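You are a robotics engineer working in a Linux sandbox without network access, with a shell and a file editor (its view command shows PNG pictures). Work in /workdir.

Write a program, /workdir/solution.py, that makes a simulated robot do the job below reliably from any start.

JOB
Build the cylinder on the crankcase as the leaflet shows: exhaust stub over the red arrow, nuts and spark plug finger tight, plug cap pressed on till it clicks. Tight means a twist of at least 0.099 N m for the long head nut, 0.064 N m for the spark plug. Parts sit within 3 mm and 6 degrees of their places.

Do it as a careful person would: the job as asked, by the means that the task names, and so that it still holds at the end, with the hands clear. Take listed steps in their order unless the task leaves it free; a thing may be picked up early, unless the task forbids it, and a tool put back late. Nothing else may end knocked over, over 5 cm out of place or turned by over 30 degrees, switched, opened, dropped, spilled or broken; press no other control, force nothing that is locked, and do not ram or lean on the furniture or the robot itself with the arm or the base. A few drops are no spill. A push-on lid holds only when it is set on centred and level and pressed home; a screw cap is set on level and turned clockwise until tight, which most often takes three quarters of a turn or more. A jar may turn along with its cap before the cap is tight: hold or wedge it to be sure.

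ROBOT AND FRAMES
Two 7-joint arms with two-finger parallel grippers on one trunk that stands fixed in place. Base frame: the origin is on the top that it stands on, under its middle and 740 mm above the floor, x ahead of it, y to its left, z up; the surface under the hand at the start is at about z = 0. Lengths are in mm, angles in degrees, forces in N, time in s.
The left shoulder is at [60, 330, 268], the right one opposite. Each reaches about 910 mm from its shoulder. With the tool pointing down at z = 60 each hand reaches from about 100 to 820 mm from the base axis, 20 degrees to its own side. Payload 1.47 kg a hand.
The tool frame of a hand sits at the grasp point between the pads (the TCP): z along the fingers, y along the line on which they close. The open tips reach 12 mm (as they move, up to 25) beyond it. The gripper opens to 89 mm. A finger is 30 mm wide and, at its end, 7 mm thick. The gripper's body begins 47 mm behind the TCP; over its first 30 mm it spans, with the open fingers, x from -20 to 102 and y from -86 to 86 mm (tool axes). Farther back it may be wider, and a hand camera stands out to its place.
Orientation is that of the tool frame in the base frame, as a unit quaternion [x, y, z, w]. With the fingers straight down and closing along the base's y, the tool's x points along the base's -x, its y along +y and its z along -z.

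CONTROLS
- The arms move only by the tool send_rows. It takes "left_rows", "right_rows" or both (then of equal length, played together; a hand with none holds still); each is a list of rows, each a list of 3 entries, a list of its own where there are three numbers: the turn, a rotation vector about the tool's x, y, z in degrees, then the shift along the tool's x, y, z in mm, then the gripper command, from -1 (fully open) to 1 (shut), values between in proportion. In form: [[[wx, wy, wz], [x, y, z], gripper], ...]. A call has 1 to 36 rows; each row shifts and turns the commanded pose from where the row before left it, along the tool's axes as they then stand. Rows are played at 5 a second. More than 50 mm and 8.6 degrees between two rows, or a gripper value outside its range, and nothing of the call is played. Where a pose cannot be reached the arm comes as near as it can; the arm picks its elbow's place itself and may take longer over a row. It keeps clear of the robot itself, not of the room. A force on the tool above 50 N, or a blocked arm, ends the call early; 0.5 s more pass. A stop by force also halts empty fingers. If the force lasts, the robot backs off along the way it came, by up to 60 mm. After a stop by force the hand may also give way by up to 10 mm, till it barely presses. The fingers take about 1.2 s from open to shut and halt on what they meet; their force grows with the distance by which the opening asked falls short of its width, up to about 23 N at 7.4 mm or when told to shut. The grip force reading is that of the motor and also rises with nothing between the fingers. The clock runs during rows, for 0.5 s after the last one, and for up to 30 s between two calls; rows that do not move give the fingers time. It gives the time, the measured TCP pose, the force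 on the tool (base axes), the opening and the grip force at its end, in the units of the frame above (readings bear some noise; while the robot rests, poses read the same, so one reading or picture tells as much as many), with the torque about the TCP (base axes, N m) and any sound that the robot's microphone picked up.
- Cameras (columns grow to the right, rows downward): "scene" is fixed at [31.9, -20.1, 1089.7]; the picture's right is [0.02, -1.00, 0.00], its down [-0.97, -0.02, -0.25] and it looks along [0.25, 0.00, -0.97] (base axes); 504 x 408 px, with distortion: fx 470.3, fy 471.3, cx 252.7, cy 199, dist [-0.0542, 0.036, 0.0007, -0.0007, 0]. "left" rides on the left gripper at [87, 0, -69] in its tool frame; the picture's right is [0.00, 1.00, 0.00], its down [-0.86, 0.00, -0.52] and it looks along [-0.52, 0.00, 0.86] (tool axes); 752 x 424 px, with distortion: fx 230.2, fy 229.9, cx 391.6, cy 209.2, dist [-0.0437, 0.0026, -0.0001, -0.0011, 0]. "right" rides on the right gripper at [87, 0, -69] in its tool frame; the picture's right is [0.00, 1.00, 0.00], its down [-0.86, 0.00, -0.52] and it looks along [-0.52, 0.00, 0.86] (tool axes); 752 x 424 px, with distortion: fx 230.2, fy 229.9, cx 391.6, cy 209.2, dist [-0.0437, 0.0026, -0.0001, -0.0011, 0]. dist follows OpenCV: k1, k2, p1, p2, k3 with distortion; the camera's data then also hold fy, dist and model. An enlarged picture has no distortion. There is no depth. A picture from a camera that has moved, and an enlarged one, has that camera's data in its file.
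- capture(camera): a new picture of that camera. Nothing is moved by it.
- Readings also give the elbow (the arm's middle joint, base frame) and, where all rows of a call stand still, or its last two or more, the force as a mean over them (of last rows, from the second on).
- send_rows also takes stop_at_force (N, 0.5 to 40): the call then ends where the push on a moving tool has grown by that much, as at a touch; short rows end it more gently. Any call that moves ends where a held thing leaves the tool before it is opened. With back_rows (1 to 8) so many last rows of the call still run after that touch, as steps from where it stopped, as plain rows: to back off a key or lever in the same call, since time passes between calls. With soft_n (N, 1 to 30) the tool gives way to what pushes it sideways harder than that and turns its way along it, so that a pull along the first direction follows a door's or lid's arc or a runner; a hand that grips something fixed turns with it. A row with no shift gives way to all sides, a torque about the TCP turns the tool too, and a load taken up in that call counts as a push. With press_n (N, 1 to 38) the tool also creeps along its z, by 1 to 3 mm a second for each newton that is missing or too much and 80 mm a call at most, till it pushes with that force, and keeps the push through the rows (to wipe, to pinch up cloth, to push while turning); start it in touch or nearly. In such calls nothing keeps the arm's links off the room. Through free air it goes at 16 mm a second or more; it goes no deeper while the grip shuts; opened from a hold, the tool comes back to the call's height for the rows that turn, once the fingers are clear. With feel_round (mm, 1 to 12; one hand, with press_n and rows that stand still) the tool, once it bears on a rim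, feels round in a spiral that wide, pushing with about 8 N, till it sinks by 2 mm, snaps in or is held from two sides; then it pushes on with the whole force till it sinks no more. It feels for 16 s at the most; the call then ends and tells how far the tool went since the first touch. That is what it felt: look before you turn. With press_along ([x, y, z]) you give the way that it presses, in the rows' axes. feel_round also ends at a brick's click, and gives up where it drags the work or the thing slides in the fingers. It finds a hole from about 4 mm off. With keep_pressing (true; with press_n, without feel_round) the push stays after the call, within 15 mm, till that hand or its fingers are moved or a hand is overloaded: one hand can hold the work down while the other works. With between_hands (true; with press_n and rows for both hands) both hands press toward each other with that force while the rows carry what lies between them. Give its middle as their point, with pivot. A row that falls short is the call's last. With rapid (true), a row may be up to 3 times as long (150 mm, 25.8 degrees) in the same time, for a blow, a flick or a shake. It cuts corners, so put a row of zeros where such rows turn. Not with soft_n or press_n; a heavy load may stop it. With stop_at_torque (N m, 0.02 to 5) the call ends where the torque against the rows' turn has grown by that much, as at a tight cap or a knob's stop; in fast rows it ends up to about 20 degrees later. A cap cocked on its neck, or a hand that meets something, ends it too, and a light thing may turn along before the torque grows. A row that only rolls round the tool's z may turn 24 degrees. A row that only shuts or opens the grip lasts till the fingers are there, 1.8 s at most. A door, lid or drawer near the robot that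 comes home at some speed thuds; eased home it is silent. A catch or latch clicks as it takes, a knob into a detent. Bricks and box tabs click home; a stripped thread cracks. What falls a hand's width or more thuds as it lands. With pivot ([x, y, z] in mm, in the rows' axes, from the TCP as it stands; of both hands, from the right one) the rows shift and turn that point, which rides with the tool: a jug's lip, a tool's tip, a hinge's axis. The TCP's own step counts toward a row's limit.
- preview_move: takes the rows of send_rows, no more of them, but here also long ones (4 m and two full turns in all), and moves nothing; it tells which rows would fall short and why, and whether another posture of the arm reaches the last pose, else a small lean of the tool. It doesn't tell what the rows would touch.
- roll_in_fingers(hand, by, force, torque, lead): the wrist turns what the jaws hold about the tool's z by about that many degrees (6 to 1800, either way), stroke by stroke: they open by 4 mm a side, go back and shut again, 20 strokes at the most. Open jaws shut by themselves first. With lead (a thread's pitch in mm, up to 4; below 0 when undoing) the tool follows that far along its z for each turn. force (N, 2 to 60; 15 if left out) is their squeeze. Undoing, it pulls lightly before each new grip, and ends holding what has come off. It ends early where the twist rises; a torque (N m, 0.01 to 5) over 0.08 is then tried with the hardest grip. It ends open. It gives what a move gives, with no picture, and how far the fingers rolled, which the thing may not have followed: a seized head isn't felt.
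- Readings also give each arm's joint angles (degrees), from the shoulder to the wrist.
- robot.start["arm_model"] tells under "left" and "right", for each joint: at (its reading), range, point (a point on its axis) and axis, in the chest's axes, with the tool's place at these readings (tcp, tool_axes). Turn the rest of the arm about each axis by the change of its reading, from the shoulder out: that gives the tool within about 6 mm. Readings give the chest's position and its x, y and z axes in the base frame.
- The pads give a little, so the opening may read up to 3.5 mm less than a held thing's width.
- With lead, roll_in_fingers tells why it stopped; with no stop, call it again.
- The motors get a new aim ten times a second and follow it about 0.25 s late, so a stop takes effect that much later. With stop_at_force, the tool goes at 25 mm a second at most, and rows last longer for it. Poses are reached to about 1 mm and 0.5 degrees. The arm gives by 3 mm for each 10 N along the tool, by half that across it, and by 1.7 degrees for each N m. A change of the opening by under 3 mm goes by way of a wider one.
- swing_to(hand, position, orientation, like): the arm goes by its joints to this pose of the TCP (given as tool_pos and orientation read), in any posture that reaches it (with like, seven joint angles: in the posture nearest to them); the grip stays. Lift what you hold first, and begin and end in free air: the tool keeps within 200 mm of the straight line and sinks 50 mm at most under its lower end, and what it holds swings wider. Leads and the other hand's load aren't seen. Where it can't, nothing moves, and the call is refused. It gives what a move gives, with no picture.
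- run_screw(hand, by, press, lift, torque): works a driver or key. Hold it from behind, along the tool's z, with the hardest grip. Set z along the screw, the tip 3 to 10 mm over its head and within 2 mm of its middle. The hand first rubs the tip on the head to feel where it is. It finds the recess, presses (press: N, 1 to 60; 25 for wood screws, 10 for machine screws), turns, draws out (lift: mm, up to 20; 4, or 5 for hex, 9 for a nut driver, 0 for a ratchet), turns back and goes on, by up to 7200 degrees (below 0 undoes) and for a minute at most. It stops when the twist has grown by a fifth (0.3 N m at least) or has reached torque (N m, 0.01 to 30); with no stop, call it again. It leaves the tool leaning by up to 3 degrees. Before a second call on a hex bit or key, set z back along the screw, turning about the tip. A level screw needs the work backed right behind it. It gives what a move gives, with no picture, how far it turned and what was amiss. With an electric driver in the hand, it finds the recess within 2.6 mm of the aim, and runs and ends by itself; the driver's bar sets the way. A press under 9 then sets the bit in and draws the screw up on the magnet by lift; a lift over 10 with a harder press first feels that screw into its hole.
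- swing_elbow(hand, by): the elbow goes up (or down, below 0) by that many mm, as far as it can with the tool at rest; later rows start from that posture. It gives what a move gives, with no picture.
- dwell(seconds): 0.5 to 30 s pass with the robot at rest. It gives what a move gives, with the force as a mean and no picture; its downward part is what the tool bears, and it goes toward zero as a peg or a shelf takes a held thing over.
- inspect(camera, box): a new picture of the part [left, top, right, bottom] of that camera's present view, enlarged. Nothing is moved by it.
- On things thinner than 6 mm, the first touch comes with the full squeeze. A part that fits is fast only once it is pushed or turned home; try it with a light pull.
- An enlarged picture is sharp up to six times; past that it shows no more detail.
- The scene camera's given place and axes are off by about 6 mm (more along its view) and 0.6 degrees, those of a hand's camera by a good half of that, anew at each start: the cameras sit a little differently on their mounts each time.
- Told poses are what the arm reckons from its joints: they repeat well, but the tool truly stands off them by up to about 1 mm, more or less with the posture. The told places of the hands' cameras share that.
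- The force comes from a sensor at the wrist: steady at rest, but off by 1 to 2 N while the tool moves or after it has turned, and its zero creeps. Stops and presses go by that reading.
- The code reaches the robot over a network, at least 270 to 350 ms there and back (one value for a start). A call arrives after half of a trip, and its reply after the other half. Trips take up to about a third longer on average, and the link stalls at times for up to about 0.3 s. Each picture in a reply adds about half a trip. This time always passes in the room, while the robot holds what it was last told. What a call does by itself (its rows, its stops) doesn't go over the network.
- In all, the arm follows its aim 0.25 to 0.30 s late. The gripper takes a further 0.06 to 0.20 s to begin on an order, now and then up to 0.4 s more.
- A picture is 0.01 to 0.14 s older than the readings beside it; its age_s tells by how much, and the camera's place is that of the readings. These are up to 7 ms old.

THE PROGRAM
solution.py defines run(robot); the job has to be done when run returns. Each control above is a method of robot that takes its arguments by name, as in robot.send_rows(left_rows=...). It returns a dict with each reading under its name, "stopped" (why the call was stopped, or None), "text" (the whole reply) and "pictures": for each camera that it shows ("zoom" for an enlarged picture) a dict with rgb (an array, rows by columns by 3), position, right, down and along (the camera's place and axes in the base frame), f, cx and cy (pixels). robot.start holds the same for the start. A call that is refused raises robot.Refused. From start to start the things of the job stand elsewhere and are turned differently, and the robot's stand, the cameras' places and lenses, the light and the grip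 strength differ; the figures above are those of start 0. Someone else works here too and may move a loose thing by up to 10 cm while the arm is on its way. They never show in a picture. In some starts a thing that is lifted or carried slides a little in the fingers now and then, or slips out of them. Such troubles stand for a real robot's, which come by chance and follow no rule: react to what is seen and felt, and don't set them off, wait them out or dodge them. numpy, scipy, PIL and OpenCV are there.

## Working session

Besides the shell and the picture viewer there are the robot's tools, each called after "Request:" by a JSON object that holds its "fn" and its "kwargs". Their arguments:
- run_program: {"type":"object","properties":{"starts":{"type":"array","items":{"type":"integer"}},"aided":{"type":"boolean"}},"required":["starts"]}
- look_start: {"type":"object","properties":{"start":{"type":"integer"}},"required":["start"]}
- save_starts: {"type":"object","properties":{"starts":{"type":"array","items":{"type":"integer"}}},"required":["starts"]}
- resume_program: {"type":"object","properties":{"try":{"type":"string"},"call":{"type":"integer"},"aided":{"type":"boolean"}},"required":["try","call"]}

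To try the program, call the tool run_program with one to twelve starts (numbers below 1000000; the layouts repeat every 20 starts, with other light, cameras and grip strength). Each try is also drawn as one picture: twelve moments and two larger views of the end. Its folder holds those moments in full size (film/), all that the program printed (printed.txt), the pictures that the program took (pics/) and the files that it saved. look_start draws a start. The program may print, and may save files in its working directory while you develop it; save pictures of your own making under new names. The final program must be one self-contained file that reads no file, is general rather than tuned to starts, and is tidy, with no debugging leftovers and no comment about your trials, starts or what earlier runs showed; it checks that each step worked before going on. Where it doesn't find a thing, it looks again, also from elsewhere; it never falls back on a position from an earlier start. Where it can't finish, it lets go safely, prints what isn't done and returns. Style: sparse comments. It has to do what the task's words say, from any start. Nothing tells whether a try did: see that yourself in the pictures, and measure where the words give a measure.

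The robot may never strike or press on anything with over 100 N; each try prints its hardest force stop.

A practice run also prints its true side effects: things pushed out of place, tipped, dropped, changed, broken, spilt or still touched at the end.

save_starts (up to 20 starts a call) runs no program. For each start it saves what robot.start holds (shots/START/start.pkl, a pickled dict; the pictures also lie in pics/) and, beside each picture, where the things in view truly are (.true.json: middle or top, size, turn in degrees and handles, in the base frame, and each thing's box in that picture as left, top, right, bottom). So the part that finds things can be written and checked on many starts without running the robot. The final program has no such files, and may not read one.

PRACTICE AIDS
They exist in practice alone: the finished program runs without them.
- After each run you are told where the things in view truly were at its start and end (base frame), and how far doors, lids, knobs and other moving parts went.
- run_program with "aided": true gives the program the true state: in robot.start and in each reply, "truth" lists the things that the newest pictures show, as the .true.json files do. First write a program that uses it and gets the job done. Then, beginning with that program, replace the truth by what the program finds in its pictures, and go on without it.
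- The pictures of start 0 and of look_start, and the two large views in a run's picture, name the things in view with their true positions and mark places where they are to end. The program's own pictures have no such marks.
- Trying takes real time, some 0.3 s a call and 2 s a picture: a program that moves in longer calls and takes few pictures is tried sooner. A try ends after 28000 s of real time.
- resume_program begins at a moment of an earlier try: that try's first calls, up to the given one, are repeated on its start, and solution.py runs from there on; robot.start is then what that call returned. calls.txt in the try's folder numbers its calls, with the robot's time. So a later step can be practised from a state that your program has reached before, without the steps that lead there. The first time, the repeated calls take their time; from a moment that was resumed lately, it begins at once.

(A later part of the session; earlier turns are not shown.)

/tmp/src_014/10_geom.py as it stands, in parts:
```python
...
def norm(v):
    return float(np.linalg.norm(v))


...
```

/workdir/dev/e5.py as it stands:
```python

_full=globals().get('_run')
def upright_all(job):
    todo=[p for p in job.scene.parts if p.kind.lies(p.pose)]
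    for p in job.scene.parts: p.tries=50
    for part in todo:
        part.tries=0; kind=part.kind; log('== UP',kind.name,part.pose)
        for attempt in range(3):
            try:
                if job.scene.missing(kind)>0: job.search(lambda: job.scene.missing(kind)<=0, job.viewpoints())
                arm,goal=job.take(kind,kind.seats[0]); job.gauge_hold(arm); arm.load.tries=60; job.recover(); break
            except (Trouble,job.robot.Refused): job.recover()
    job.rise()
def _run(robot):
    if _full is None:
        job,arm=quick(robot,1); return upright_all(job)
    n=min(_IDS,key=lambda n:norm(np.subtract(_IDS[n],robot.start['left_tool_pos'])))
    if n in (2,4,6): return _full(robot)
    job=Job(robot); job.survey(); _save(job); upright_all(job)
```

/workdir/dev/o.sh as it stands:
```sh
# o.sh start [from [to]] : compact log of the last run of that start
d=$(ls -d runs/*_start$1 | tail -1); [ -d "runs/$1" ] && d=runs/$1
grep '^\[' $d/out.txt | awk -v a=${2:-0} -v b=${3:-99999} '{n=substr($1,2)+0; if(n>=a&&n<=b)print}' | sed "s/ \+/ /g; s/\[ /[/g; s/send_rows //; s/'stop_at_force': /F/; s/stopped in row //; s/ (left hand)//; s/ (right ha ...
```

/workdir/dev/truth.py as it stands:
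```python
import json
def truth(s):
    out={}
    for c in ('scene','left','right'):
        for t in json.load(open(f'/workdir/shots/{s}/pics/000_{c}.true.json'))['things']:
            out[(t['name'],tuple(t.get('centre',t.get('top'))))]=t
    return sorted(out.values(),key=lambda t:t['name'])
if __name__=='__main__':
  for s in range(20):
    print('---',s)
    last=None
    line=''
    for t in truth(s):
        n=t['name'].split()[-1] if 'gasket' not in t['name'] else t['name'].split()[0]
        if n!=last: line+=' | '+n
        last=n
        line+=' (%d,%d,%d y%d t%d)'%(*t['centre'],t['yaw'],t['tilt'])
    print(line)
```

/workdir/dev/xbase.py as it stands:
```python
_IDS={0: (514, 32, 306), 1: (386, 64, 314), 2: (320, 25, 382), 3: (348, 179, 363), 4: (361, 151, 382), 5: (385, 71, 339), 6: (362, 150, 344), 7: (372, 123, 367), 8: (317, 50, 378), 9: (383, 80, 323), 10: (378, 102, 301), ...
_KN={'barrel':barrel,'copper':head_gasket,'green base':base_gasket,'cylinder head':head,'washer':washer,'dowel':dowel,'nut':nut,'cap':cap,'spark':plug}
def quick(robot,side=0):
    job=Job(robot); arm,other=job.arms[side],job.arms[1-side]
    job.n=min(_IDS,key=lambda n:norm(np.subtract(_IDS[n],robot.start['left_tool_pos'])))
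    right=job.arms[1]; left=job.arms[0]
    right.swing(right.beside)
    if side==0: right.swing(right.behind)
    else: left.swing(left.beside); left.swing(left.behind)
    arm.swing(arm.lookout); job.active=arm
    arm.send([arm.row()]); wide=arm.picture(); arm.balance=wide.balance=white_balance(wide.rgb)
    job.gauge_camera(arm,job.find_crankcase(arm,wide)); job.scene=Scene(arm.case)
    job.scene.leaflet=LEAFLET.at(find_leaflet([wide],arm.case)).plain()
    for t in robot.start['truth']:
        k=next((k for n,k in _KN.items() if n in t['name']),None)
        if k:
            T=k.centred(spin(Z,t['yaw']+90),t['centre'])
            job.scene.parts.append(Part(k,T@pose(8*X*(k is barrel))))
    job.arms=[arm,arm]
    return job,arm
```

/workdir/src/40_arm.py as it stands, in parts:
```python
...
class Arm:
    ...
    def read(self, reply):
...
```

```bash
cd /workdir
python3 - <<'E'
import sys; sys.path.insert(0,'dev')
from truth import truth
d={n:[round(v) for v in [t for t in truth(n) if 'cylinder head' in t['name']][0]['centre'][:2]] for n in range(20)}
L=open('dev/xbase.py').read().split('\n')
L[0]=f'_IDS={d}\ndef layout_of(robot):\n    c=[t for t in robot.start["truth"] if "cylinder head" in t["name"]][0]["centre"][:2]\n    return min(_IDS,key=lambda n:norm(np.subtract(_IDS[n],c)))'
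s='\n'.join(L).replace("job.n=min(_IDS,key=lambda n:norm(np.subtract(_IDS[n],robot.start['left_tool_pos'])))","job.n=layout_of(robot)")
open('dev/xbase.py','w').write(s); print(d)
s=open('dev/e5.py').read().replace("n=min(_IDS,key=lambda n:norm(np.subtract(_IDS[n],robot.start['left_tool_pos'])))","n=layout_of(robot)"); open('dev/e5.py','w').write(s)
E
W=170 sh dev/o.sh 57 40
```

```text
{0: [233, 173], 1: [201, 124], 2: [237, 174], 3: [201, 249], 4: [248, 275], 5: [204, 182], 6: [203, 192], 7: [251, 217], 8: [199, 182], 9: [275, 210], 10: [273, 180], 11: [196, 221], 12: [122, 131], 13: [205, 228], 14: [346, 145], 15: [218, 214], 16: [123, 155], 17: [172, 201], 18: [202, 205], 19: [205, 111]}
[40 70s] rec spark plug v23 [278. -150. 54.8] 0.21 [273.2 -164.6 21.9] y-165 t75.8 az106 T[248.4 -32.2 -13.7] y-121 t71
[40 70s] rec spark plug v23 [278. -200. 54.8] 0.22 [271.4 -179.4 30.9] y-4 t95.5 az-94 T[243.7 44.2 -11.9] y-121 t71
[41 70s] rec spark plug v24 [278. -252. 54.8] 0.2 [264.6 -270.3 22.8] y168 t75.2 az78 T[242.1 73. -15. ] y-121 t71
[41 70s] rec washer v22 [520. -166. 11.1] 0.29 [517.4 -167.7 0. ] T[-257.4 22.7 17.2] y0 t0
[41 70s] rec washer v22 [500. -166. 11.1] 0.29 [500.1 -165.7 0. ] T[-240.1 20.7 17.2] y0 t0
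[41 70s] rec washer v21 [260. -200. 11.1] 1.0 [260.5 -200. 17. ] T[-0.5 0. 0.2] y0 t0
[41 70s] rec washer v21 [256. -252. 11.1] 1.0 [260.4 -255. 17. ] T[-0.4 0. 0.2] y0 t0
[41 70s] rec washer v23 [260. -142. 11.1] 1.0 [260.4 -145.1 17. ] T[-0.4 0.1 0.2] y0 t0
[41 70s] rec washer v23 [250. -88. 11.1] 1.0 [260.6 -90.1 17. ] T[-0.6 0.1 0.2] y0 t0
[41 70s] rec dowel v23 [210. -120. 19.8] 0.72 [204.6 -119.1 0. ] T[-0.6 0.1 -0. ] y-10 t0
[41 70s] scan v19 missing [(spark plug 1)]
[43 84s] scan v25 missing [(spark plug 1)]
[46 88s] rec spark plug v27 [0. -300. 54.8] 0.2 [-49.5 -331.7 6.3] y117 t74.4 az13 T[532.4 158.1 1.1] y-121 t71
[47 88s] rec spark plug v28 [474. -158. 54.8] 0.48 [484.5 -167.9 5. ] y88 t70.3 az1 T[-1.7 0.6 0.3] y-121 t71
[47 88s] scan v26 missing []
[47 88s] == dowel real 170
[47 88s] plan left stand 86.95 [203. -119.1 32.9] y0 t160.0 az-0 open 17.0 -> [309.5 -170.1 42.8] y0 t160.0 az-0
[53 113s] rec dowel v29 [204.6 -119.1 7. ] 0.78 [204.1 -119.2 0. ] T[-0.1 0.2 -0. ] y-10 t0
[55 116s] rec dowel v30 [204.1 -119.2 7. ] 0.8 [203.7 -119.8 0. ] T[0.3 0.8 -0. ] y-10 t0
[55 116s] plan left stand 65.76 [202.1 -119.8 32.9] y0 t160.0 az-0 open 17.0 -> [309.5 -170.1 42.8] y0 t160.0 az-0
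[58 126s] > {F4} [1: touch] [201.7 -119.5 33.8] [0.1 0.4 0.5] 17.2
[60 130s] grasped 10.9 [0.2 0. 0.9] [33.5 11.4 51. 128.8 -39.4 48.9 111.3]
[62 138s] > {F3} [17: touch] [308.0 -171.0 44.0] [0.0 -0.1 0.5] 10.9
[64 142s] put down [311.1 -170.1 9.9] [33.9 25.2 42.2 112.3 -47. 52.7 103.2]
[64 142s] plan left fit 14.48 [311.1 -170.1 41.9] y15 open 24.0 -> [270.5 68.6 96.9] y30
[66 145s] rec dowel v31 [311.1 -170.1 17. ] 0.71 [310.5 -171.3 10. ] T[0.5 0.3 -0. ] y-10 t0
[66 145s] plan left fit 14.53 [310.5 -171.3 41.9] y15 open 24.0 -> [270.5 68.6 96.9] y30
[69 155s] grasped 10.9 [-0.9 0. 0.1] [24. 32.9 46.1 103.2 -27.9 56.1 96.3]
[71 158s] hold v32 [81. 86.] [1.6 -0. -0. ] [-0. 0. 0.] 10.9 T[0.1 -0.3 0.1] y6 t0
[73 163s] > {F5} [8: touch] [269.9 67.6 208.7] [-0.1 0.1 0.6] 10.9
[74 174s] > {press_n: 3 feel_round: 3} [the left tool went since the first touch: [0.8 1.8 -47.1]] [270.9 69.4 161.5] [0.1 0.0 0.0] 10.9
[74 174s] lowered [-28. 30.1 129.5] y15 t0.2 [8. -28.5 41.8 148.9 22.6 55.1 63.2]
[77 178s] check v33 True 0.5 [-0.7 -1.3 0. ] T[0.5 0.4 0. ] y9 t0
[77 178s] == dowel real 303
[77 178s] plan left stand 49.52 [284.6 -87. 43.1] y179 t120.0 az179 open 24.8 -> [326.7 -120.9 40. ] y-150 t146.4 az30
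[80 190s] rec dowel v34 [271.1 -86.8 21.9] 0.22 [248.5 -89.8 -21.5] T[22.5 158.8 86.5] y9 t0
[80 190s] RECOVER Trouble(the dowel is not where it was seen) [321.5 -88. 113.1] y179 t120.1 az179 25.4 [9.1 61.7 50.5 76.3 2.8 97. -125. ]
[85 201s] rec dowel v36 [210. 250. 19.8] 0.0 None
[86 201s] rec dowel v37 [430. 520. 19.8] 0.0 None
[86 201s] rec dowel v37 [474. 524. 19.8] 0.0 None
[87 201s] rec dowel v38 [278. -86. 19.8] 0.42 [264. -86.6 22.5] y89 t93.1 az-1 T[0. 155.8 49.9] y9 t0
[88 201s] rec dowel v39 [378. 520. 19.8] 0.0 None
[88 201s] rec dowel v37 [406. 520. 19.8] 0.0 None
[88 201s] rec dowel v39 [362. 520. 19.8] 0.0 None
[89 201s] rec dowel v40 [286. 520. 19.8] 0.0 None
[89 201s] scan v35 missing [(dowel 1)]
[96 218s] rec dowel v42 [358. -300. 19.8] 0.71 [356.4 -301.3 10. ] T[-0.4 0.3 -0. ] y22 t0
[96 218s] scan v41 missing []
[96 218s] plan right fit 12.96 [356.4 -301.3 38.9] y45 open 24.0 -> [329.8 10.9 93.9] y75
[98 225s] rec dowel v43 [356.4 -301.3 17. ] 0.6 [357.2 -300.9 10. ] T[-1.2 -0.1 -0. ] y22 t0
[98 225s] plan right fit 11.48 [357.2 -300.9 38.9] y45 open 24.0 -> [329.8 10.9 93.9] y75
[102 237s] grasped 10.9 [0.5 0. -0.8] [22.1 -24.4 -17.5 160.2 -10.1 43.7 -31.4]
[104 241s] hold v44 [81. 82.] [-1.2 -0. -0. ] [-0. 0. -0.] 10.9 T[-1.1 0.6 -0.1] y51 t0
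[106 246s] > {F5} [9: touch] [329.9 11.1 203.4] [-0.2 -0.2 0.3] 10.9
[107 255s] > {press_n: 3 feel_round: 3} [the right tool went since the first touch: [-0.7 0.3 -46.6]] [329.3 11.3 156.9] [0.3 0.0 0.2] 10.9
[107 255s] lowered [28.2 -29.1 128.8] y30 t0.5 [45.1 -1.5 6.5 131.2 0.8 50.1 -23.6]
[110 259s] check v45 True 0.47 [-0.7 -0.8 0. ] T[-0.8 0.1 0. ] y54 t0
[110 259s] == base gasket real 417
[110 259s] plan right fit 28.39 [281.1 343.3 27.9] y90 open 88.8 -> [300.9 39.9 82.9] y90
[112 265s] rec base gasket v46 [281.1 343.3 17.5] 1.0 [284. 344.8 17. ] T[-1. 0.2 0.5] y0 t0
[112 265s] plan right fit 28.47 [284. 344.8 27.9] y90 open 88.8 -> [300.9 39.9 82.9] y90
[116 275s] grasped 80.0 [0.2 0. 0.6] [66.8 63.9 12.9 40.4 -12. 76.8 -14.7]
[118 279s] hold v47 [76. 80.] [-0.1 -0.2 -0.1] [0.1 -0.1 -0.2] 80.0 T[-0.8 0.3 -0.2] y0 t0
[121 287s] lowered [0.1 -0.2 121.9] y0 t0.3 [42.5 2.2 14.6 131.2 -1.1 46.8 -32.1]
[124 290s] check v48 True 0.85 [0.1 0.1 0.8] y1 t0.2 T[-0.9 0.1 0.5] y1 t0
[125 290s] check v49 True 0.87 [0.1 0.1 0.9] y1 t0.2 T[-0.9 0.1 0.5] y1 t0
[125 290s] == barrel real 457
[125 290s] plan right fit 9.63 [416.3 179.5 78.7] y0 open 42.0 -> [300.8 9.9 141.7] y-0
[127 296s] rec barrel v50 [416.1 209.5 43. ] 0.84 [418.1 210. 10. ] T[-1.1 -0. -0. ] y0 t0
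[127 296s] plan right fit 7.52 [418. 180. 78.7] y-0 open 42.0 -> [300.8 9.9 141.7] y-0
[131 305s] grasped 30.0 [0.5 0. -0.1] [53.4 35.5 2.1 84.2 -1.7 60.8 55.8]
[133 309s] hold v51 [86. 86.] [-1.2 0.1 0.5] [-0.1 -0.1 0.7] 30.0 T[-0.4 -0.2 0.1] y-1 t0
[135 318s] lowered [-1. -0.3 72.7] y0 t0.2 [50. -3.2 4.6 135.7 0.4 47.5 53.5]
[138 322s] check v52 True 0.82 [0.8 -0.6 0.2] y1 t0.2 T[0.1 0. 0. ] y1 t0
[138 322s] == head gasket real 514
[138 322s] plan left fit 15.48 [408.1 344.1 32.9] y0 open 74.0 -> [299.7 39.8 154.9] y-90
[145 341s] rec head gasket v53 [408.1 344.1 17.5] 0.99 [409.1 344.9 17. ] T[0.9 0.1 0.5] y0 t0
[145 341s] plan left fit 0.93 [409.1 344.9 32.9] y0 open 74.0 -> [299.7 39.8 154.9] y-90
[149 351s] grasped 62.0 [-0.4 0. 0.7] [10.3 -11.5 -13. 151.4 -3.8 39.6 0.5]
[151 356s] hold v54 [80. 79.] [1.8 -0.2 -0.3] [-0.3 -0.7 -0.2] 62.0 T[0.2 0.4 -0.1] y-90 t0
[153 362s] lowered [0.1 -0. 144.2] y-90 t0.1 [43. -13.6 7.1 143.1 2.4 49.6 -41.7]
[156 365s] check v55 True 0.9 [-0.5 -0.4 0. ] y-0 t0.1 T[-0.7 0.2 0.5] y-90 t0
[156 365s] == head real 572
[156 365s] plan right fit 25.42 [196.4 200.2 48.2] y93 t173.2 open 38.0 -> [329.9 39.9 179.3] y90
[163 386s] rec head v56 [170.9 198.6 17.7] 0.9 [174.3 201.2 5.9] y2 t7.1 T[-0.8 -0.2 -0.8] y2 t7
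[163 386s] plan right fit 10.87 [198.2 202.5 48.4] y92 t172.9 open 38.0 -> [329.9 39.9 179.3] y90
[167 396s] grasped 28.1 [-0.1 0. 0.5] [53.1 23.7 28.3 108.5 -23.5 51.1 1.7]
[169 400s] hold v57 [90. 90.] [-1. -0.1 0.4] [-0. -0.2 0.1] 28.1 T[-1.4 -0.3 -0. ] y0 t0
[171 405s] > {F10} [10: touch] [329.8 40.5 213.5] [-0.5 -0.5 -2.9] 28.1
[172 413s] > {press_n: 3 feel_round: 3} [the right tool went since the first touch: [-0.2 -0.5 -6.4] 4: it sank and bears again or is held from two sides] [329.7 40.3 180
[172 413s] lowered [-0.3 -0.7 140.2] y0 t0.1 [32.1 0.8 21.8 124.3 -0.1 54.7 -36.4]
[175 417s] check v58 True 0.87 [0.8 0.1 1.1] y0 t0.1 T[0.1 0.1 0. ] y0 t0
[175 417s] == washer real 686
[175 417s] plan right fit 6.31 [260.6 -90.1 38. ] y165 open 28.0 -> [271.9 69. 185. ] y180
[177 422s] rec washer v59 [260.6 -90.1 17.8] 1.0 [261.2 -89.9 17. ] T[-1.2 -0.1 0.2] y0 t0
[177 422s] plan right fit 0.45 [261.2 -89.9 38. ] y180 open 28.0 -> [271.9 69. 185. ] y-165
[181 433s] grasped 16.0 [-0.2 0. -0.1] [43.8 -19.9 6.4 157.6 3.5 42.4 -132.5]
[183 437s] hold v60 [83. 83.] [0.2 -0. -0. ] [0. -0. 0.] 16.0 T[-0.2 -0.4 -0.3] y15 t0
[185 442s] lowered [-28.4 29.3 169.3] y15 t0.3 [49.5 -1. 12.5 124.6 0.2 56.2 -133. ]
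[188 445s] check v61 True 0.85 [0.4 0.3 0. ] T[-0.9 -0. 0.2] y15 t0
[188 445s] == washer real 733
[188 445s] plan right fit 10.34 [260.4 -145.1 38. ] y180 open 28.0 -> [329.8 10.9 185. ] y180
[190 450s] rec washer v62 [260.4 -145.1 17.8] 1.0 [261.3 -144.9 17. ] T[-1.3 -0.1 0.2] y0 t0
[190 450s] plan right fit 9.96 [261.3 -144.9 38. ] y180 open 28.0 -> [329.8 10.9 185. ] y180
[193 459s] grasped 16.0 [-0.4 0. -0.5] [41.9 -29.4 0.9 164.8 0.7 44.5 -137.8]
[195 462s] hold v63 [88. 88.] [0.3 -0. 0. ] [-0. -0. 0.] 16.0 T[-0.7 0.2 -0.2] y0 t1
[197 467s] lowered [28.9 -28.9 169.2] y-0 t0.3 [43.5 -3.9 8. 127.9 0.6 56.2 -128.6]
[200 470s] check v64 True 0.84 [0.1 0. 0. ] T[-0.8 0.1 0.2] y0 t0
[200 470s] == washer real 787
[200 470s] plan left fit 30.0 [260.5 -200. 38. ] y-15 open 28.0 -> [328.5 69. 185. ] y15
[207 494s] rec washer v65 [260.5 -200. 17.8] 1.0 [260. -200.3 17. ] T[-0. 0.3 0.2] y0 t0
[207 494s] plan left fit 10.54 [260. -200.3 38. ] y0 open 28.0 -> [328.5 69. 185. ] y30
[212 506s] grasped 16.0 [-0.6 0. 0.9] [50.5 27.2 21.6 101.9 -12. 53.1 77.1]
[214 511s] hold v66 [89. 87.] [1.2 -0.1 -0. ] [0. -0. 0.] 16.0 T[0.5 0.7 0.1] y31 t0
[216 515s] > {F2.5} [8: touch] [328.8 69.0 197.1] [0.2 0.4 0.5] 16.0
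[217 519s] > {press_n: 3 feel_round: 3} [the left tool went since the first touch: [0.3 0.3 -7.4] 4: it sank and bears again or is held from two sides] [329.0 69.2 189.7]
[217 519s] lowered [29.8 29.4 167.8] y30 t0.4 [31.8 -15.9 11.6 139.6 4.2 56.1 71.2]
[220 522s] check v67 True 0.7 [-0.7 -0.5 0. ] T[0.5 -0. 0.2] y31 t0
[220 522s] == washer real 909
[220 522s] plan left fit 16.98 [260.4 -255. 38. ] y0 open 28.0 -> [270.9 10.6 185. ] y15
[222 528s] rec washer v68 [260.4 -255. 17.8] 1.0 [259.9 -255.4 17. ] T[0.1 0.4 0.2] y0 t0
[222 528s] plan left fit 16.95 [259.9 -255.4 38. ] y-0 open 28.0 -> [270.9 10.6 185. ] y15
[226 538s] grasped 16.0 [0.5 0. -0.1] [54.2 37.2 22.1 87. -15.6 58.6 80.3]
[228 542s] hold v69 [88. 87.] [1.3 -0.1 -0. ] [0. -0. -0.] 16.0 T[-0.1 0.6 0.1] y15 t0
[230 547s] > {F2.5} [9: touch] [269.6 10.8 195.7] [0.9 0.5 -0.9] 16.0
[231 550s] > {press_n: 3 feel_round: 3} [the left tool went since the first touch: [-0.2 0.4 -5.7] 4: it sank and bears again or is held from two sides] [269.3 10.7 189.3
[231 550s] lowered [-28.9 -28.3 168.4] y15 t0.2 [37.8 -14.8 18.1 138.2 5.6 56.1 67.6]
[234 553s] check v70 True 0.72 [-0.5 0.4 0. ] T[0.1 0.4 0.2] y16 t0
[234 553s] == nut real 998
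[234 553s] plan left fit 1.34 [177.1 -65.7 30.9] y-28 open 27.0 -> [270.5 68.6 196.5] y0
[236 557s] rec nut v71 [177.1 -65.7 10. ] 0.84 [176.7 -63.5 -0. ] y29 t0.0 T[0.3 0.5 0. ] y-32 t0
[236 557s] plan left fit 0.24 [176.7 -63.5 30.9] y-31 open 27.0 -> [270.5 68.6 196.5] y-15
[239 567s] grasped 13.3 [-0.9 0. 0.1] [46.2 -1.3 27.3 139. 0.9 41.8 42.5]
[241 571s] hold v72 [81. 83.] [1.1 -0.1 0. ] [0. 0. -1.1] 13.3 T[0.1 0.3 -0.1] y-15 t0
[243 576s] > {F4} [8: touch] [271.7 69.1 203.9] [0.4 -0.1 0.8] 13.3
[244 579s] > {press_n: 3 feel_round: 3} [the left tool went since the first touch: [0.1 0.0 0.0] 4: it sank and bears again or is held from two sides] [271.7 69.1 203.8] 
[244 579s] lowered [-27.6 29.5 172.8] y45 t0.0 [38.7 -25.2 11.4 144.9 5.5 60.1 30.6]
[258 659s] > roll_in_fingers {} [fingers rolled: 189.0 strokes: 3 stopped: the twist at the wrist rose to the torque asked for] [270.8 68.9 197.8] [1.3 0.0 -1.0] 21.1
[260 661s] check v73 True 0.69 [-0. 0.4 0. ] y34 t0.0 T[0.5 0.4 0.4] y78 t0
[260 661s] == nut real 1507
[260 661s] plan left fit 2.16 [450.7 102.7 40.9] y-99 open 27.0 -> [328.9 11. 196.5] y-75
[262 666s] rec nut v74 [450.7 102.7 20. ] 0.76 [450.5 102.9 10. ] y22 t0.0 T[0.5 0.1 -0. ] y-158 t0
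[262 666s] plan left fit 1.09 [450.5 102.9 40.9] y-98 open 27.0 -> [328.9 11. 196.5] y-75
[264 673s] RECOVER Trouble(the fingers missed the nut) [450.6 103.8 40.9] y-98 t179.7 0.0 [61.3 18. -30.5 132.1 16.2 33.5 -79.5]
[266 679s] plan right fit 20.12 [342.3 -331.1 40.9] y-27 open 27.0 -> [329.8 10.9 196.5] y30
[273 699s] rec nut v75 [342.3 -331.1 20. ] 0.8 [343.2 -331.3 10. ] y31 t0.0 T[-1.2 0.3 0. ] y90 t0
[273 699s] plan right fit 5.67 [343.2 -331.3 40.9] y-29 open 27.0 -> [329.8 10.9 196.5] y30
[277 710s] grasped 13.3 [0.4 0. 0.5] [5.9 -27.2 -6.9 163.3 -4.2 43.8 32.1]
[279 714s] hold v76 [89. 91.] [-1.7 -0. 0. ] [-0. -0. -0.9] 13.3 T[-0.9 -0.6 -0.8] y149 t0
[281 719s] > {F4} [8: touch] [330.7 11.6 206.9] [-0.7 -0.4 0.8] 13.3
[282 726s] > {press_n: 3 feel_round: 3} [the right tool went since the first touch: [-1.2 -0.4 -2.5] 4: it sank and bears again or is held from two sides] [329.4 11.3 204
[282 726s] lowered [27.6 -29.2 173. ] y90 t0.4 [33.9 -5.5 17.5 126.8 1.6 58.2 21.7]
[296 806s] > roll_in_fingers {} [fingers rolled: 137.0 strokes: 3 stopped: the twist at the wrist rose to the torque asked for] [329.4 10.8 197.5] [-1.5 -0.9 0.2] 21.1
[298 808s] check v77 True 0.64 [0.2 -0.3 0. ] y33 t0.0 T[-0.8 0.1 0.4] y-117 t0
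[298 808s] == nut real 2025
[298 808s] plan left fit 46.71 [196.3 -300.9 35.9] y-16 open 27.0 -> [328.5 69. 201.5] y15
[304 830s] > {} [left hand out of reach approached as far as the arm can: row 22 (row 22: the arm would meet the other arm; short by 15.0 mm and 1.0 degrees)] [204.0 -292
[304 830s] RECOVER Trouble(the left arm did not get there (out of reach)) [204. -292.5 120.5] y-15 t179.6 26.9 [60. 41.2 23.8 79.4 -17. 62.9 71.1]
[304 830s] plan left fit 31.66 [196.3 -300.9 35.9] y-16 open 27.0 -> [328.5 69. 201.5] y15
[305 832s] > {} [left hand out of reach approached as far as the arm can: row 3 (row 3: the arm would meet the other arm; short by 14.0 mm and 1.0 degrees)] [204.3 -292.0
[305 832s] RECOVER Trouble(the left arm did not get there (out of reach)) [204.3 -292. 120.5] y-15 t179.6 26.9 [59.9 41.1 23.8 79.6 -16.9 62.7 71.1]
[305 832s] plan left fit 0.41 [450.5 102.9 40.9] y22 open 27.0 -> [328.5 69. 196.5] y15
[307 838s] rec nut v78 [450.5 102.9 20. ] 0.0 [446.5 106.7 10. ] y25 t0.0 T[-32.5 50.3 -0. ] y-156 t0
[307 838s] RECOVER Trouble(the nut is not where it was seen) [448.8 101.6 113.9] y22 t179.6 26.9 [21.1 5.8 9.3 130.6 -1.5 43.3 53.6]
[307 838s] plan left fit 31.9 [196.3 -300.9 35.9] y-16 open 27.0 -> [328.5 69. 201.5] y15
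[308 843s] > {} [left hand out of reach approached as far as the arm can: row 16 (row 16: the arm would meet the other arm; short by 14.0 mm and 1.0 degrees)] [207.0 -293
[308 843s] RECOVER Trouble(the left arm did not get there (out of reach)) [207. -293.5 112.6] y-15 t179.8 26.9 [61. 42.1 22.4 78.9 -16.9 62.5 71.1]
[308 843s] plan left fit 31.66 [196.3 -300.9 35.9] y-16 open 27.0 -> [328.5 69. 201.5] y15
[309 845s] > {} [left hand out of reach approached as far as the arm can: row 3 (row 3: the arm would meet the other arm; short by 13.0 mm and 1.0 degrees)] [207.7 -293.4
[309 845s] too many recoveries
[309 845s] end real 2071
```

```bash
cd /workdir && for s in 40 43 47; do echo "#### $s"; W=190 sh dev/o.sh $s 30 | sed -n '/== UP/,$p' | grep -v "grasped\|put down"; done
```

```text
#### 40
[39 70s] == UP nut [446. -355.2 5.5] y87 t90.7 az-3
[39 70s] plan right stand 20.67 [463.6 -356.1 30.1] y-3 t145.0 az177 open 28.4 -> [404.2 -347.1 37.5] y-101 t124.3 az-101
[40 82s] > {} [the right wrist leant on something up to 41 N hardest press of base trunk or arm so far: 38 N stops so far: 1 12: the arm was blocked (hand on something outside)] [506.8 -351.
[40 82s] RECOVER Trouble(the right arm did not get there (12: the arm was blocked (hand on something outside); the commanded pose is now the measured one)) [506.8 -351.9 233.9] y-2 t146.1 az
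[40 82s] plan right stand 20.88 [462. -356. 30.2] y-3 t150.0 az177 open 28.4 -> [404.2 -347. 36.3] y-101 t119.3 az-101
[41 86s] > {} [hardest press of base trunk or arm so far: 38 N stops so far: 1] [511.9 -358.3 116.9] [0.9 -0.5 -0.1] 28.4
[42 86s] rec nut v23 [456. -355.7 5.4] 0.86 [446.2 -355.5 6.9] y87 t90.3 az-3 T[0.8 -0. 0.2] y177 t90
[43 89s] > {} [hardest press of base trunk or arm so far: 38 N stops so far: 1] [508.4 -428.7 117.0] [0.8 -0.4 0.0] 28.4
[44 89s] rec nut v24 [456.2 -356. 6.8] 0.83 [447.7 -355.7 7.9] y87 t89.9 az-4 T[-0.7 0.4 -0.9] y177 t90
[44 89s] plan right stand 17.14 [463.6 -356.3 31. ] y-3 t150.0 az177 open 28.4 -> [400.3 -347.7 36.5] y-92 t120.0 az-92
[45 93s] > {} [hardest press of base trunk or arm so far: 38 N stops so far: 1] [512.5 -358.9 116.3] [0.8 -0.6 0.0] 28.4
[46 98s] > {F4} [hardest press of base trunk or arm so far: 38 N stops so far: 1] [464.0 -356.5 31.5] [0.0 0.0 0.2] 28.4
[47 100s] > {} [hardest press of base trunk or arm so far: 38 N stops so far: 1] [463.9 -356.6 31.3] [0.0 -0.1 0.1] 14.8
[48 102s] > {} [hardest press of base trunk or arm so far: 38 N stops so far: 1] [513.2 -358.7 117.5] [0.1 0.0 -0.2] 14.8
[49 110s] > {} [hardest press of base trunk or arm so far: 38 N stops so far: 1] [400.9 -347.6 113.4] [-0.2 -0.1 -0.3] 14.8
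[50 111s] > {} [hardest press of base trunk or arm so far: 38 N stops so far: 1] [400.8 -347.5 113.9] [-0.2 0.0 -0.4] 14.8
[51 116s] > {F3} [hardest press of base trunk or arm so far: 38 N stops so far: 1] [400.8 -347.7 36.1] [0.1 -0.1 -0.1] 14.8
[52 117s] > {} [hardest press of base trunk or arm so far: 38 N stops so far: 1] [400.6 -347.7 36.2] [0.0 0.0 0.1] 23.9
[53 120s] > {} [hardest press of base trunk or arm so far: 38 N stops so far: 1] [402.2 -308.3 114.5] [0.3 0.0 0.0] 23.9
[53 120s] plan right fit 3.4 [399.3 -371.3 40.9] y0 open 27.0 -> [220.7 19.8 196.5] y75
[54 127s] > {} [hardest press of base trunk or arm so far: 38 N stops so far: 1] [399.7 -370.8 113.5] [0.4 0.0 0.1] 27.2
[55 127s] rec nut v25 [399.3 -371.3 20. ] 0.81 [399. -371.9 10. ] y60 t0.0 T[0. -0.1 -0. ] y118 t0
[55 127s] plan right fit 0.07 [399. -371.9 40.9] y-0 open 27.0 -> [220.7 19.8 196.5] y75
[56 132s] > {F4} [hardest press of base trunk or arm so far: 38 N stops so far: 1] [399.3 -371.4 42.0] [-0.2 0.0 0.1] 27.2
[57 134s] > {F4} [hardest press of base trunk or arm so far: 38 N stops so far: 1] [399.3 -371.6 41.2] [0.0 0.2 -0.1] 27.2
[58 136s] > {} [hardest press of base trunk or arm so far: 38 N stops so far: 1] [399.4 -372.5 41.3] [0.0 0.0 0.1] 13.2
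[59 138s] > {} [hardest press of base trunk or arm so far: 38 N stops so far: 1] [399.3 -371.9 113.6] [0.0 0.2 -0.3] 13.2
[60 138s] hold v26 [72. 75. 76. 52. 76.] [1.3 0.6 -0. ] [-0. 0. -1.3] 13.2 T[-0.3 -0.6 -0. ] y119 t0
[60 138s] RECOVER None [398.4 -370.7 114.3] y-0 t179.6 13.2 [26.2 -16.5 -34. 151.9 -13.7 42.8 3.5]
[61 141s] > {} [hardest press of base trunk or arm so far: 38 N stops so far: 1] [398.8 -370.4 120.2] [-0.1 0.2 -0.1] 13.2
[62 145s] > {F3} [hardest press of base trunk or arm so far: 38 N stops so far: 1 17: touch] [398.9 -370.5 41.3] [0.3 -0.1 0.4] 13.2
[63 147s] > {} [hardest press of base trunk or arm so far: 38 N stops so far: 1] [398.8 -370.4 41.2] [0.0 -0.1 0.1] 22.4
[64 149s] > {} [hardest press of base trunk or arm so far: 38 N stops so far: 1] [398.5 -370.5 112.6] [-0.1 -0.1 -0.2] 22.4
[64 149s] == UP nut [130.6 -270. 5.9] y82 t90.3 az-8
[64 149s] plan left stand 63.73 [146.4 -272.3 30.6] y-8 t150.0 az172 open 28.4 -> [400.9 -136.5 36.4] y-92 t119.7 az-92
[65 154s] > {} [hardest press of base trunk or arm so far: 38 N stops so far: 1] [369.6 -210.3 339.7] [-0.1 -0.1 -0.1] 22.4
[66 157s] > swing_to {} [hardest press of base trunk or arm so far: 38 N stops so far: 1] [200.0 -549.6 480.4] [-0.1 -0.2 0.0] 22.4
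[67 160s] > swing_to {} [hardest press of base trunk or arm so far: 38 N stops so far: 1] [-220.8 -524.5 540.2] [-1.1 0.3 0.2] 22.4
[68 162s] > swing_to {} [hardest press of base trunk or arm so far: 38 N stops so far: 1] [200.5 549.7 479.8] [0.0 0.6 0.1] 88.8
[69 165s] > swing_to {} [hardest press of base trunk or arm so far: 38 N stops so far: 1] [390.1 209.0 399.5] [0.0 0.4 0.1] 88.8
[70 171s] > {} [hardest press of base trunk or arm so far: 38 N stops so far: 1] [195.8 -278.7 117.6] [0.2 0.6 0.1] 28.4
[71 171s] rec nut v27 [140.5 -271.4 5.9] 0.72 [132. -269.7 6.4] y81 t90.5 az-9 T[0.2 0.2 0.7] y172 t90
[72 175s] > {} [hardest press of base trunk or arm so far: 38 N stops so far: 1] [206.5 -209.3 117.4] [0.0 0.6 -0.1] 28.4
[73 175s] rec nut v28 [141.8 -271.2 6.3] 0.63 [134.3 -269.1 8.2] y82 t89.8 az-8 T[-2.2 -0.5 -1.2] y172 t90
[73 175s] plan left stand 44.25 [148.4 -272.2 30. ] y-9 t150.0 az171 open 28.4 -> [401.9 -137.8 36.5] y-95 t120.0 az-95
[74 179s] > {} [hardest press of base trunk or arm so far: 38 N stops so far: 1] [198.4 -278.8 117.3] [-0.1 0.6 0.1] 28.4
[75 184s] > {F4} ["left hand out of reach approached as far as the arm can: row 18 (row 18: the arm would meet the robots body; short by 4.0 mm and 0.0 degrees)" hardest press of base trunk 
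[75 184s] RECOVER Trouble(the fingers met something on their way to the nut) [159.9 -273.3 49.9] y-8 t150.2 az171 28.4 [57.2 52.7 21.7 73.7 10.1 69.6 59.7]
[76 188s] > {F15} [hardest press of base trunk or arm so far: 38 N stops so far: 1] [197.8 -278.7 116.3] [0.1 0.0 -0.4] 28.4
[76 188s] plan left stand 69.18 [148.4 -272.2 30. ] y-9 t150.0 az171 open 28.4 -> [401.9 -137.8 36.5] y-95 t120.0 az-95
[77 192s] > {} [hardest press of base trunk or arm so far: 38 N stops so far: 1] [197.9 -278.8 116.5] [-0.1 0.0 -0.1] 28.4
[78 192s] rec nut v29 [141.8 -271.2 6.3] 0.69 [131. -269.6 5.9] y81 t90.8 az-9 T[1.1 0.1 1.3] y172 t90
[79 195s] > {} [hardest press of base trunk or arm so far: 38 N stops so far: 1] [208.6 -209.2 115.8] [-0.2 -0.1 0.2] 28.4
[80 195s] rec nut v30 [140.9 -271.1 5.7] 0.63 [130.4 -270.3 5.7] y81 t90.6 az-9 T[1.7 0.8 1.4] y172 t90
[80 195s] plan left stand 67.07 [148.9 -272.3 30.5] y-9 t150.0 az171 open 28.4 -> [400.8 -137.7 36.5] y-92 t120.0 az-92
[81 200s] > {} [hardest press of base trunk or arm so far: 38 N stops so far: 1] [198.0 -279.1 116.6] [-0.1 -0.1 -0.2] 28.4
[82 205s] > {F4} ["left hand out of reach approached as far as the arm can: row 18 (row 18: the arm would meet the robots body; short by 5.0 mm and 0.0 degrees)" hardest press of base trunk 
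[82 205s] RECOVER Trouble(the fingers met something on their way to the nut) [160.2 -273.7 50.5] y-9 t150.0 az171 28.4 [57.1 52.9 21.7 73.3 10.2 69.9 59.3]
[83 209s] > {F15} [hardest press of base trunk or arm so far: 38 N stops so far: 1] [198.3 -279.4 117.5] [-0.1 0.1 0.0] 28.4
[83 209s] plan left stand 91.99 [148.9 -272.3 30.5] y-9 t150.0 az171 open 28.4 -> [400.8 -137.7 36.5] y-92 t120.0 az-92
[84 212s] > {} [hardest press of base trunk or arm so far: 38 N stops so far: 1] [198.2 -279.4 117.4] [-0.3 0.0 -0.1] 28.4
[85 212s] rec nut v31 [142.3 -271.3 6.9] 0.71 [131.3 -269.6 6.3] y81 t90.3 az-9 T[0.8 0.1 0.8] y172 t90
[86 216s] > {} [hardest press of base trunk or arm so far: 38 N stops so far: 1] [208.3 -209.4 116.5] [0.1 0.1 0.1] 28.4
[87 216s] rec nut v32 [141.2 -271.1 6.2] 0.62 [130.5 -270. 6. ] y81 t90.6 az-9 T[1.6 0.5 1.1] y172 t90
[87 216s] plan left stand 91.94 [148.2 -272.2 30.3] y-9 t150.0 az171 open 28.4 -> [400.9 -137.7 36.5] y-93 t120.0 az-93
[88 221s] > {} [hardest press of base trunk or arm so far: 38 N stops so far: 1] [197.8 -279.3 116.9] [0.0 0.0 0.2] 28.4
[89 225s] > {F4} ["left hand out of reach approached as far as the arm can: row 18 (row 18: the arm would meet the robots body; short by 5.0 mm and 0.0 degrees)" hardest press of base trunk 
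[89 225s] RECOVER Trouble(the fingers met something on their way to the nut) [159.9 -273.5 51.6] y-9 t149.9 az171 28.4 [57.2 52.8 21.7 73.4 10.4 70.1 59.4]
[90 230s] > {F15} [hardest press of base trunk or arm so far: 38 N stops so far: 1] [197.4 -279.2 116.8] [-0.1 0.2 0.0] 28.4
[91 235s] > {} [hardest press of base trunk or arm so far: 38 N stops so far: 1] [371.0 210.8 338.4] [-0.3 0.0 0.1] 28.4
[91 235s] end real 315
#### 43
[39 71s] == UP nut [397.6 -308.7 5.8] y14 t89.5 az-76
[39 71s] plan right stand 28.12 [398.6 -312.6 30.7] y104 t150.0 az-76 open 28.4 -> [450.1 -245.1 36.3] y-88 t119.5 az-88
[41 81s] rec nut v23 [400. -318.4 5.9] 0.76 [399.9 -309.7 5.4] y13 t89.2 az-77 T[-0.2 0.4 1.5] y166 t90
[43 84s] rec nut v24 [402.2 -319.4 5.5] 0.78 [399.5 -307.2 6.6] y13 t89.9 az-77 T[0.3 -2. 0.4] y166 t90
[43 84s] plan right stand 23.22 [400.2 -311.1 30.2] y103 t150.0 az-77 open 28.4 -> [451.8 -246.3 36.5] y-91 t120.0 az-91
[49 110s] > {F3} [17: touch] [451.3 -247.0 35.6] [-0.1 0.0 0.9] 14.8
[51 114s] plan right fit 3.15 [451.2 -269.9 40.9] y-0 open 27.0 -> [270.8 120.4 196.5] y60
[53 121s] rec nut v25 [451.2 -269.9 20. ] 0.77 [449.8 -269. 10. ] y120 t0.0 T[0.2 -1. -0. ] y179.1s
[53 121s] plan right fit 0.11 [449.8 -269. 40.9] y-0 open 27.0 -> [270.8 120.4 196.5] y60
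[57 130s] hold v26 [55. 80. 39. 80. 49.] [0.4 1.1 0.6] [0. 0. -0.] 12.8 T[0.3 -0.8 0.7] y179.3s
[57 130s] RECOVER None [448.5 -267.1 113. ] y-1 t179.8 12.8 [49.3 -5.4 -40.5 142.5 -5.4 41.5 13.6]
[59 138s] > {F3} [17: touch] [450.8 -269.2 41.2] [-0.1 -0.1 0.8] 12.8
[62 145s] end real 227
#### 47
[40 74s] == UP spark plug [179. -113.6 14. ] y-90 t98.5 az180
[40 74s] plan right shift 89.98 [147.3 -113.5 25.1] y90 t160.0 az-90 open 78.0 -> [346. -320.9 35. ] y-30 t160.0 az150
[42 84s] rec spark plug v24 [147.3 -113.4 9.3] 0.45 [181.2 -109.3 12.9] y-91 t99.1 az179 T[0.4 -0.1 1.1] y89 t99
[44 90s] rec spark plug v25 [149.6 -108.9 7.9] 0.57 [180.8 -108.8 13. ] y-91 t98.0 az179 T[0.9 -0.9 0.5] y89 t99
[44 90s] plan right stand 35.26 [153.1 -107. 32. ] y178 t145.0 az-2 open 29.5 -> [414.8 77.7 36. ] y90 t117.7 az90
[46 98s] rec spark plug v26 [149.9 -106.9 9.8] 0.65 [180.7 -108.2 13.8] y-91 t98.9 az179 T[0.9 -1.2 0.2] y89 t99
[48 104s] rec spark plug v27 [149.1 -107.8 8.8] 0.64 [180.2 -108. 14.1] y-91 t98.6 az179 T[1.4 -1.5 -0.3] y89 t99
[48 104s] plan right shift 90.01 [149.6 -108. 25.5] y89 t160.0 az-91 open 78.0 -> [346. -320.9 36.2] y-31 t160.0 az149
[50 114s] rec spark plug v28 [149.6 -107.9 8.5] 0.42 [181.1 -108.1 14. ] y-92 t98.2 az178 T[0.5 -1.7 -0.4] y89 t99
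[52 119s] rec spark plug v29 [149.5 -107.3 9.4] 0.58 [180.9 -108.7 13.2] y-92 t98.0 az179 T[0.8 -1.1 0.2] y89 t99
[52 119s] plan right shift 86.5 [149.4 -107.4 25.1] y89 t160.0 az-91 open 78.0 -> [346. -320.9 35. ] y-31 t160.0 az149
[59 146s] > {F3} [18: touch] [345.8 -322.1 35.3] [0.5 -0.1 0.4] 64.1
[61 150s] plan right stand 12.99 [344.4 -323.7 47.3] y59 t145.0 az-121 open 36.5 -> [469.2 -151.5 35.6] y150 t116.5 az150
[63 155s] rec spark plug v30 [346.1 -320.9 24.9] 0.65 [329.1 -346.7 24.7] y149 t98.6 az59 T[-0.2 -2.6 -0.9] y-30 t99
[65 160s] rec spark plug v31 [345.2 -319.4 19.9] 0.68 [329.5 -346.5 24.7] y149 t98.6 az59 T[-0.7 -2.6 -0.9] y-30 t99
[65 160s] plan right stand 16.8 [343.2 -322.7 41.7] y59 t145.0 az-121 open 36.5 -> [468.8 -152.1 35.4] y148 t116.0 az148
[71 186s] > {F3} [17: touch] [470.3 -152.6 37.5] [-0.2 0.0 0.8] 23.5
[73 189s] plan right fit 0.54 [450.5 -140.6 66.9] y150 open 28.0 -> [299.2 41.6 197.9] y180
[75 194s] rec spark plug v32 [450.5 -140.6 42. ] 0.69 [451.2 -140.1 10. ] y-122 t0.0 T[-0.2 -0.9 -0. ] y-123 t0
[75 194s] plan right fit 0.09 [451.2 -140.1 66.9] y148 open 28.0 -> [299.2 41.6 197.9] y180
[80 206s] hold v33 [57. 58. 60. 56. 44.] [-0.2 0.8 0. ] [-0. 0. -0.1] 12.0 T[0.4 -1.6 -0.3] y-123 t0
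[80 206s] RECOVER None [449.8 -139.9 118. ] y147 t179.7 12.0 [17.6 2.4 8.4 133.9 -0.7 43.5 -120.9]
[82 213s] > {F3} [17: touch] [449.4 -140.4 66.4] [0.3 0.3 0.1] 12.0
[84 217s] == UP nut [260.1 -382.1 5.6] y176 t89.0 az85
[84 217s] plan left stand 71.08 [262.2 -359.5 29.1] y-95 t130.0 az-95 open 28.4 -> [363.6 -306. 39.8] y40 t141.0 az-140
[91 241s] rec nut v34 [261.1 -372.1 5.8] 0.88 [263.4 -385. 5. ] y177 t89.2 az85 T[-2.2 1. 1.9] y85 t90
[93 244s] rec nut v35 [264.2 -375. 5.1] 0.84 [262.6 -384.3 3.4] y180 t88.6 az86 T[-1.3 0.4 3.3] y85 t90
[93 244s] RECOVER Trouble(no hand can get at the nut) [194.6 -320.6 118. ] y-95 t129.7 az-95 28.3 [28.1 57.1 70.4 107.7 66.4 -27.5 -112.2]
[95 257s] RECOVER Trouble(no hand can get at the nut) [390.2 210.3 400.4] y-0 t179.8 28.3 [19.5 -22.7 0.3 110.8 0.2 91.9 19.5]
[95 257s] RECOVER Trouble(no hand can get at the nut) [390.2 210.3 400.4] y-0 t179.8 28.3 [19.5 -22.7 0.3 110.8 0.2 91.9 19.5]
[95 257s] end real 383
```

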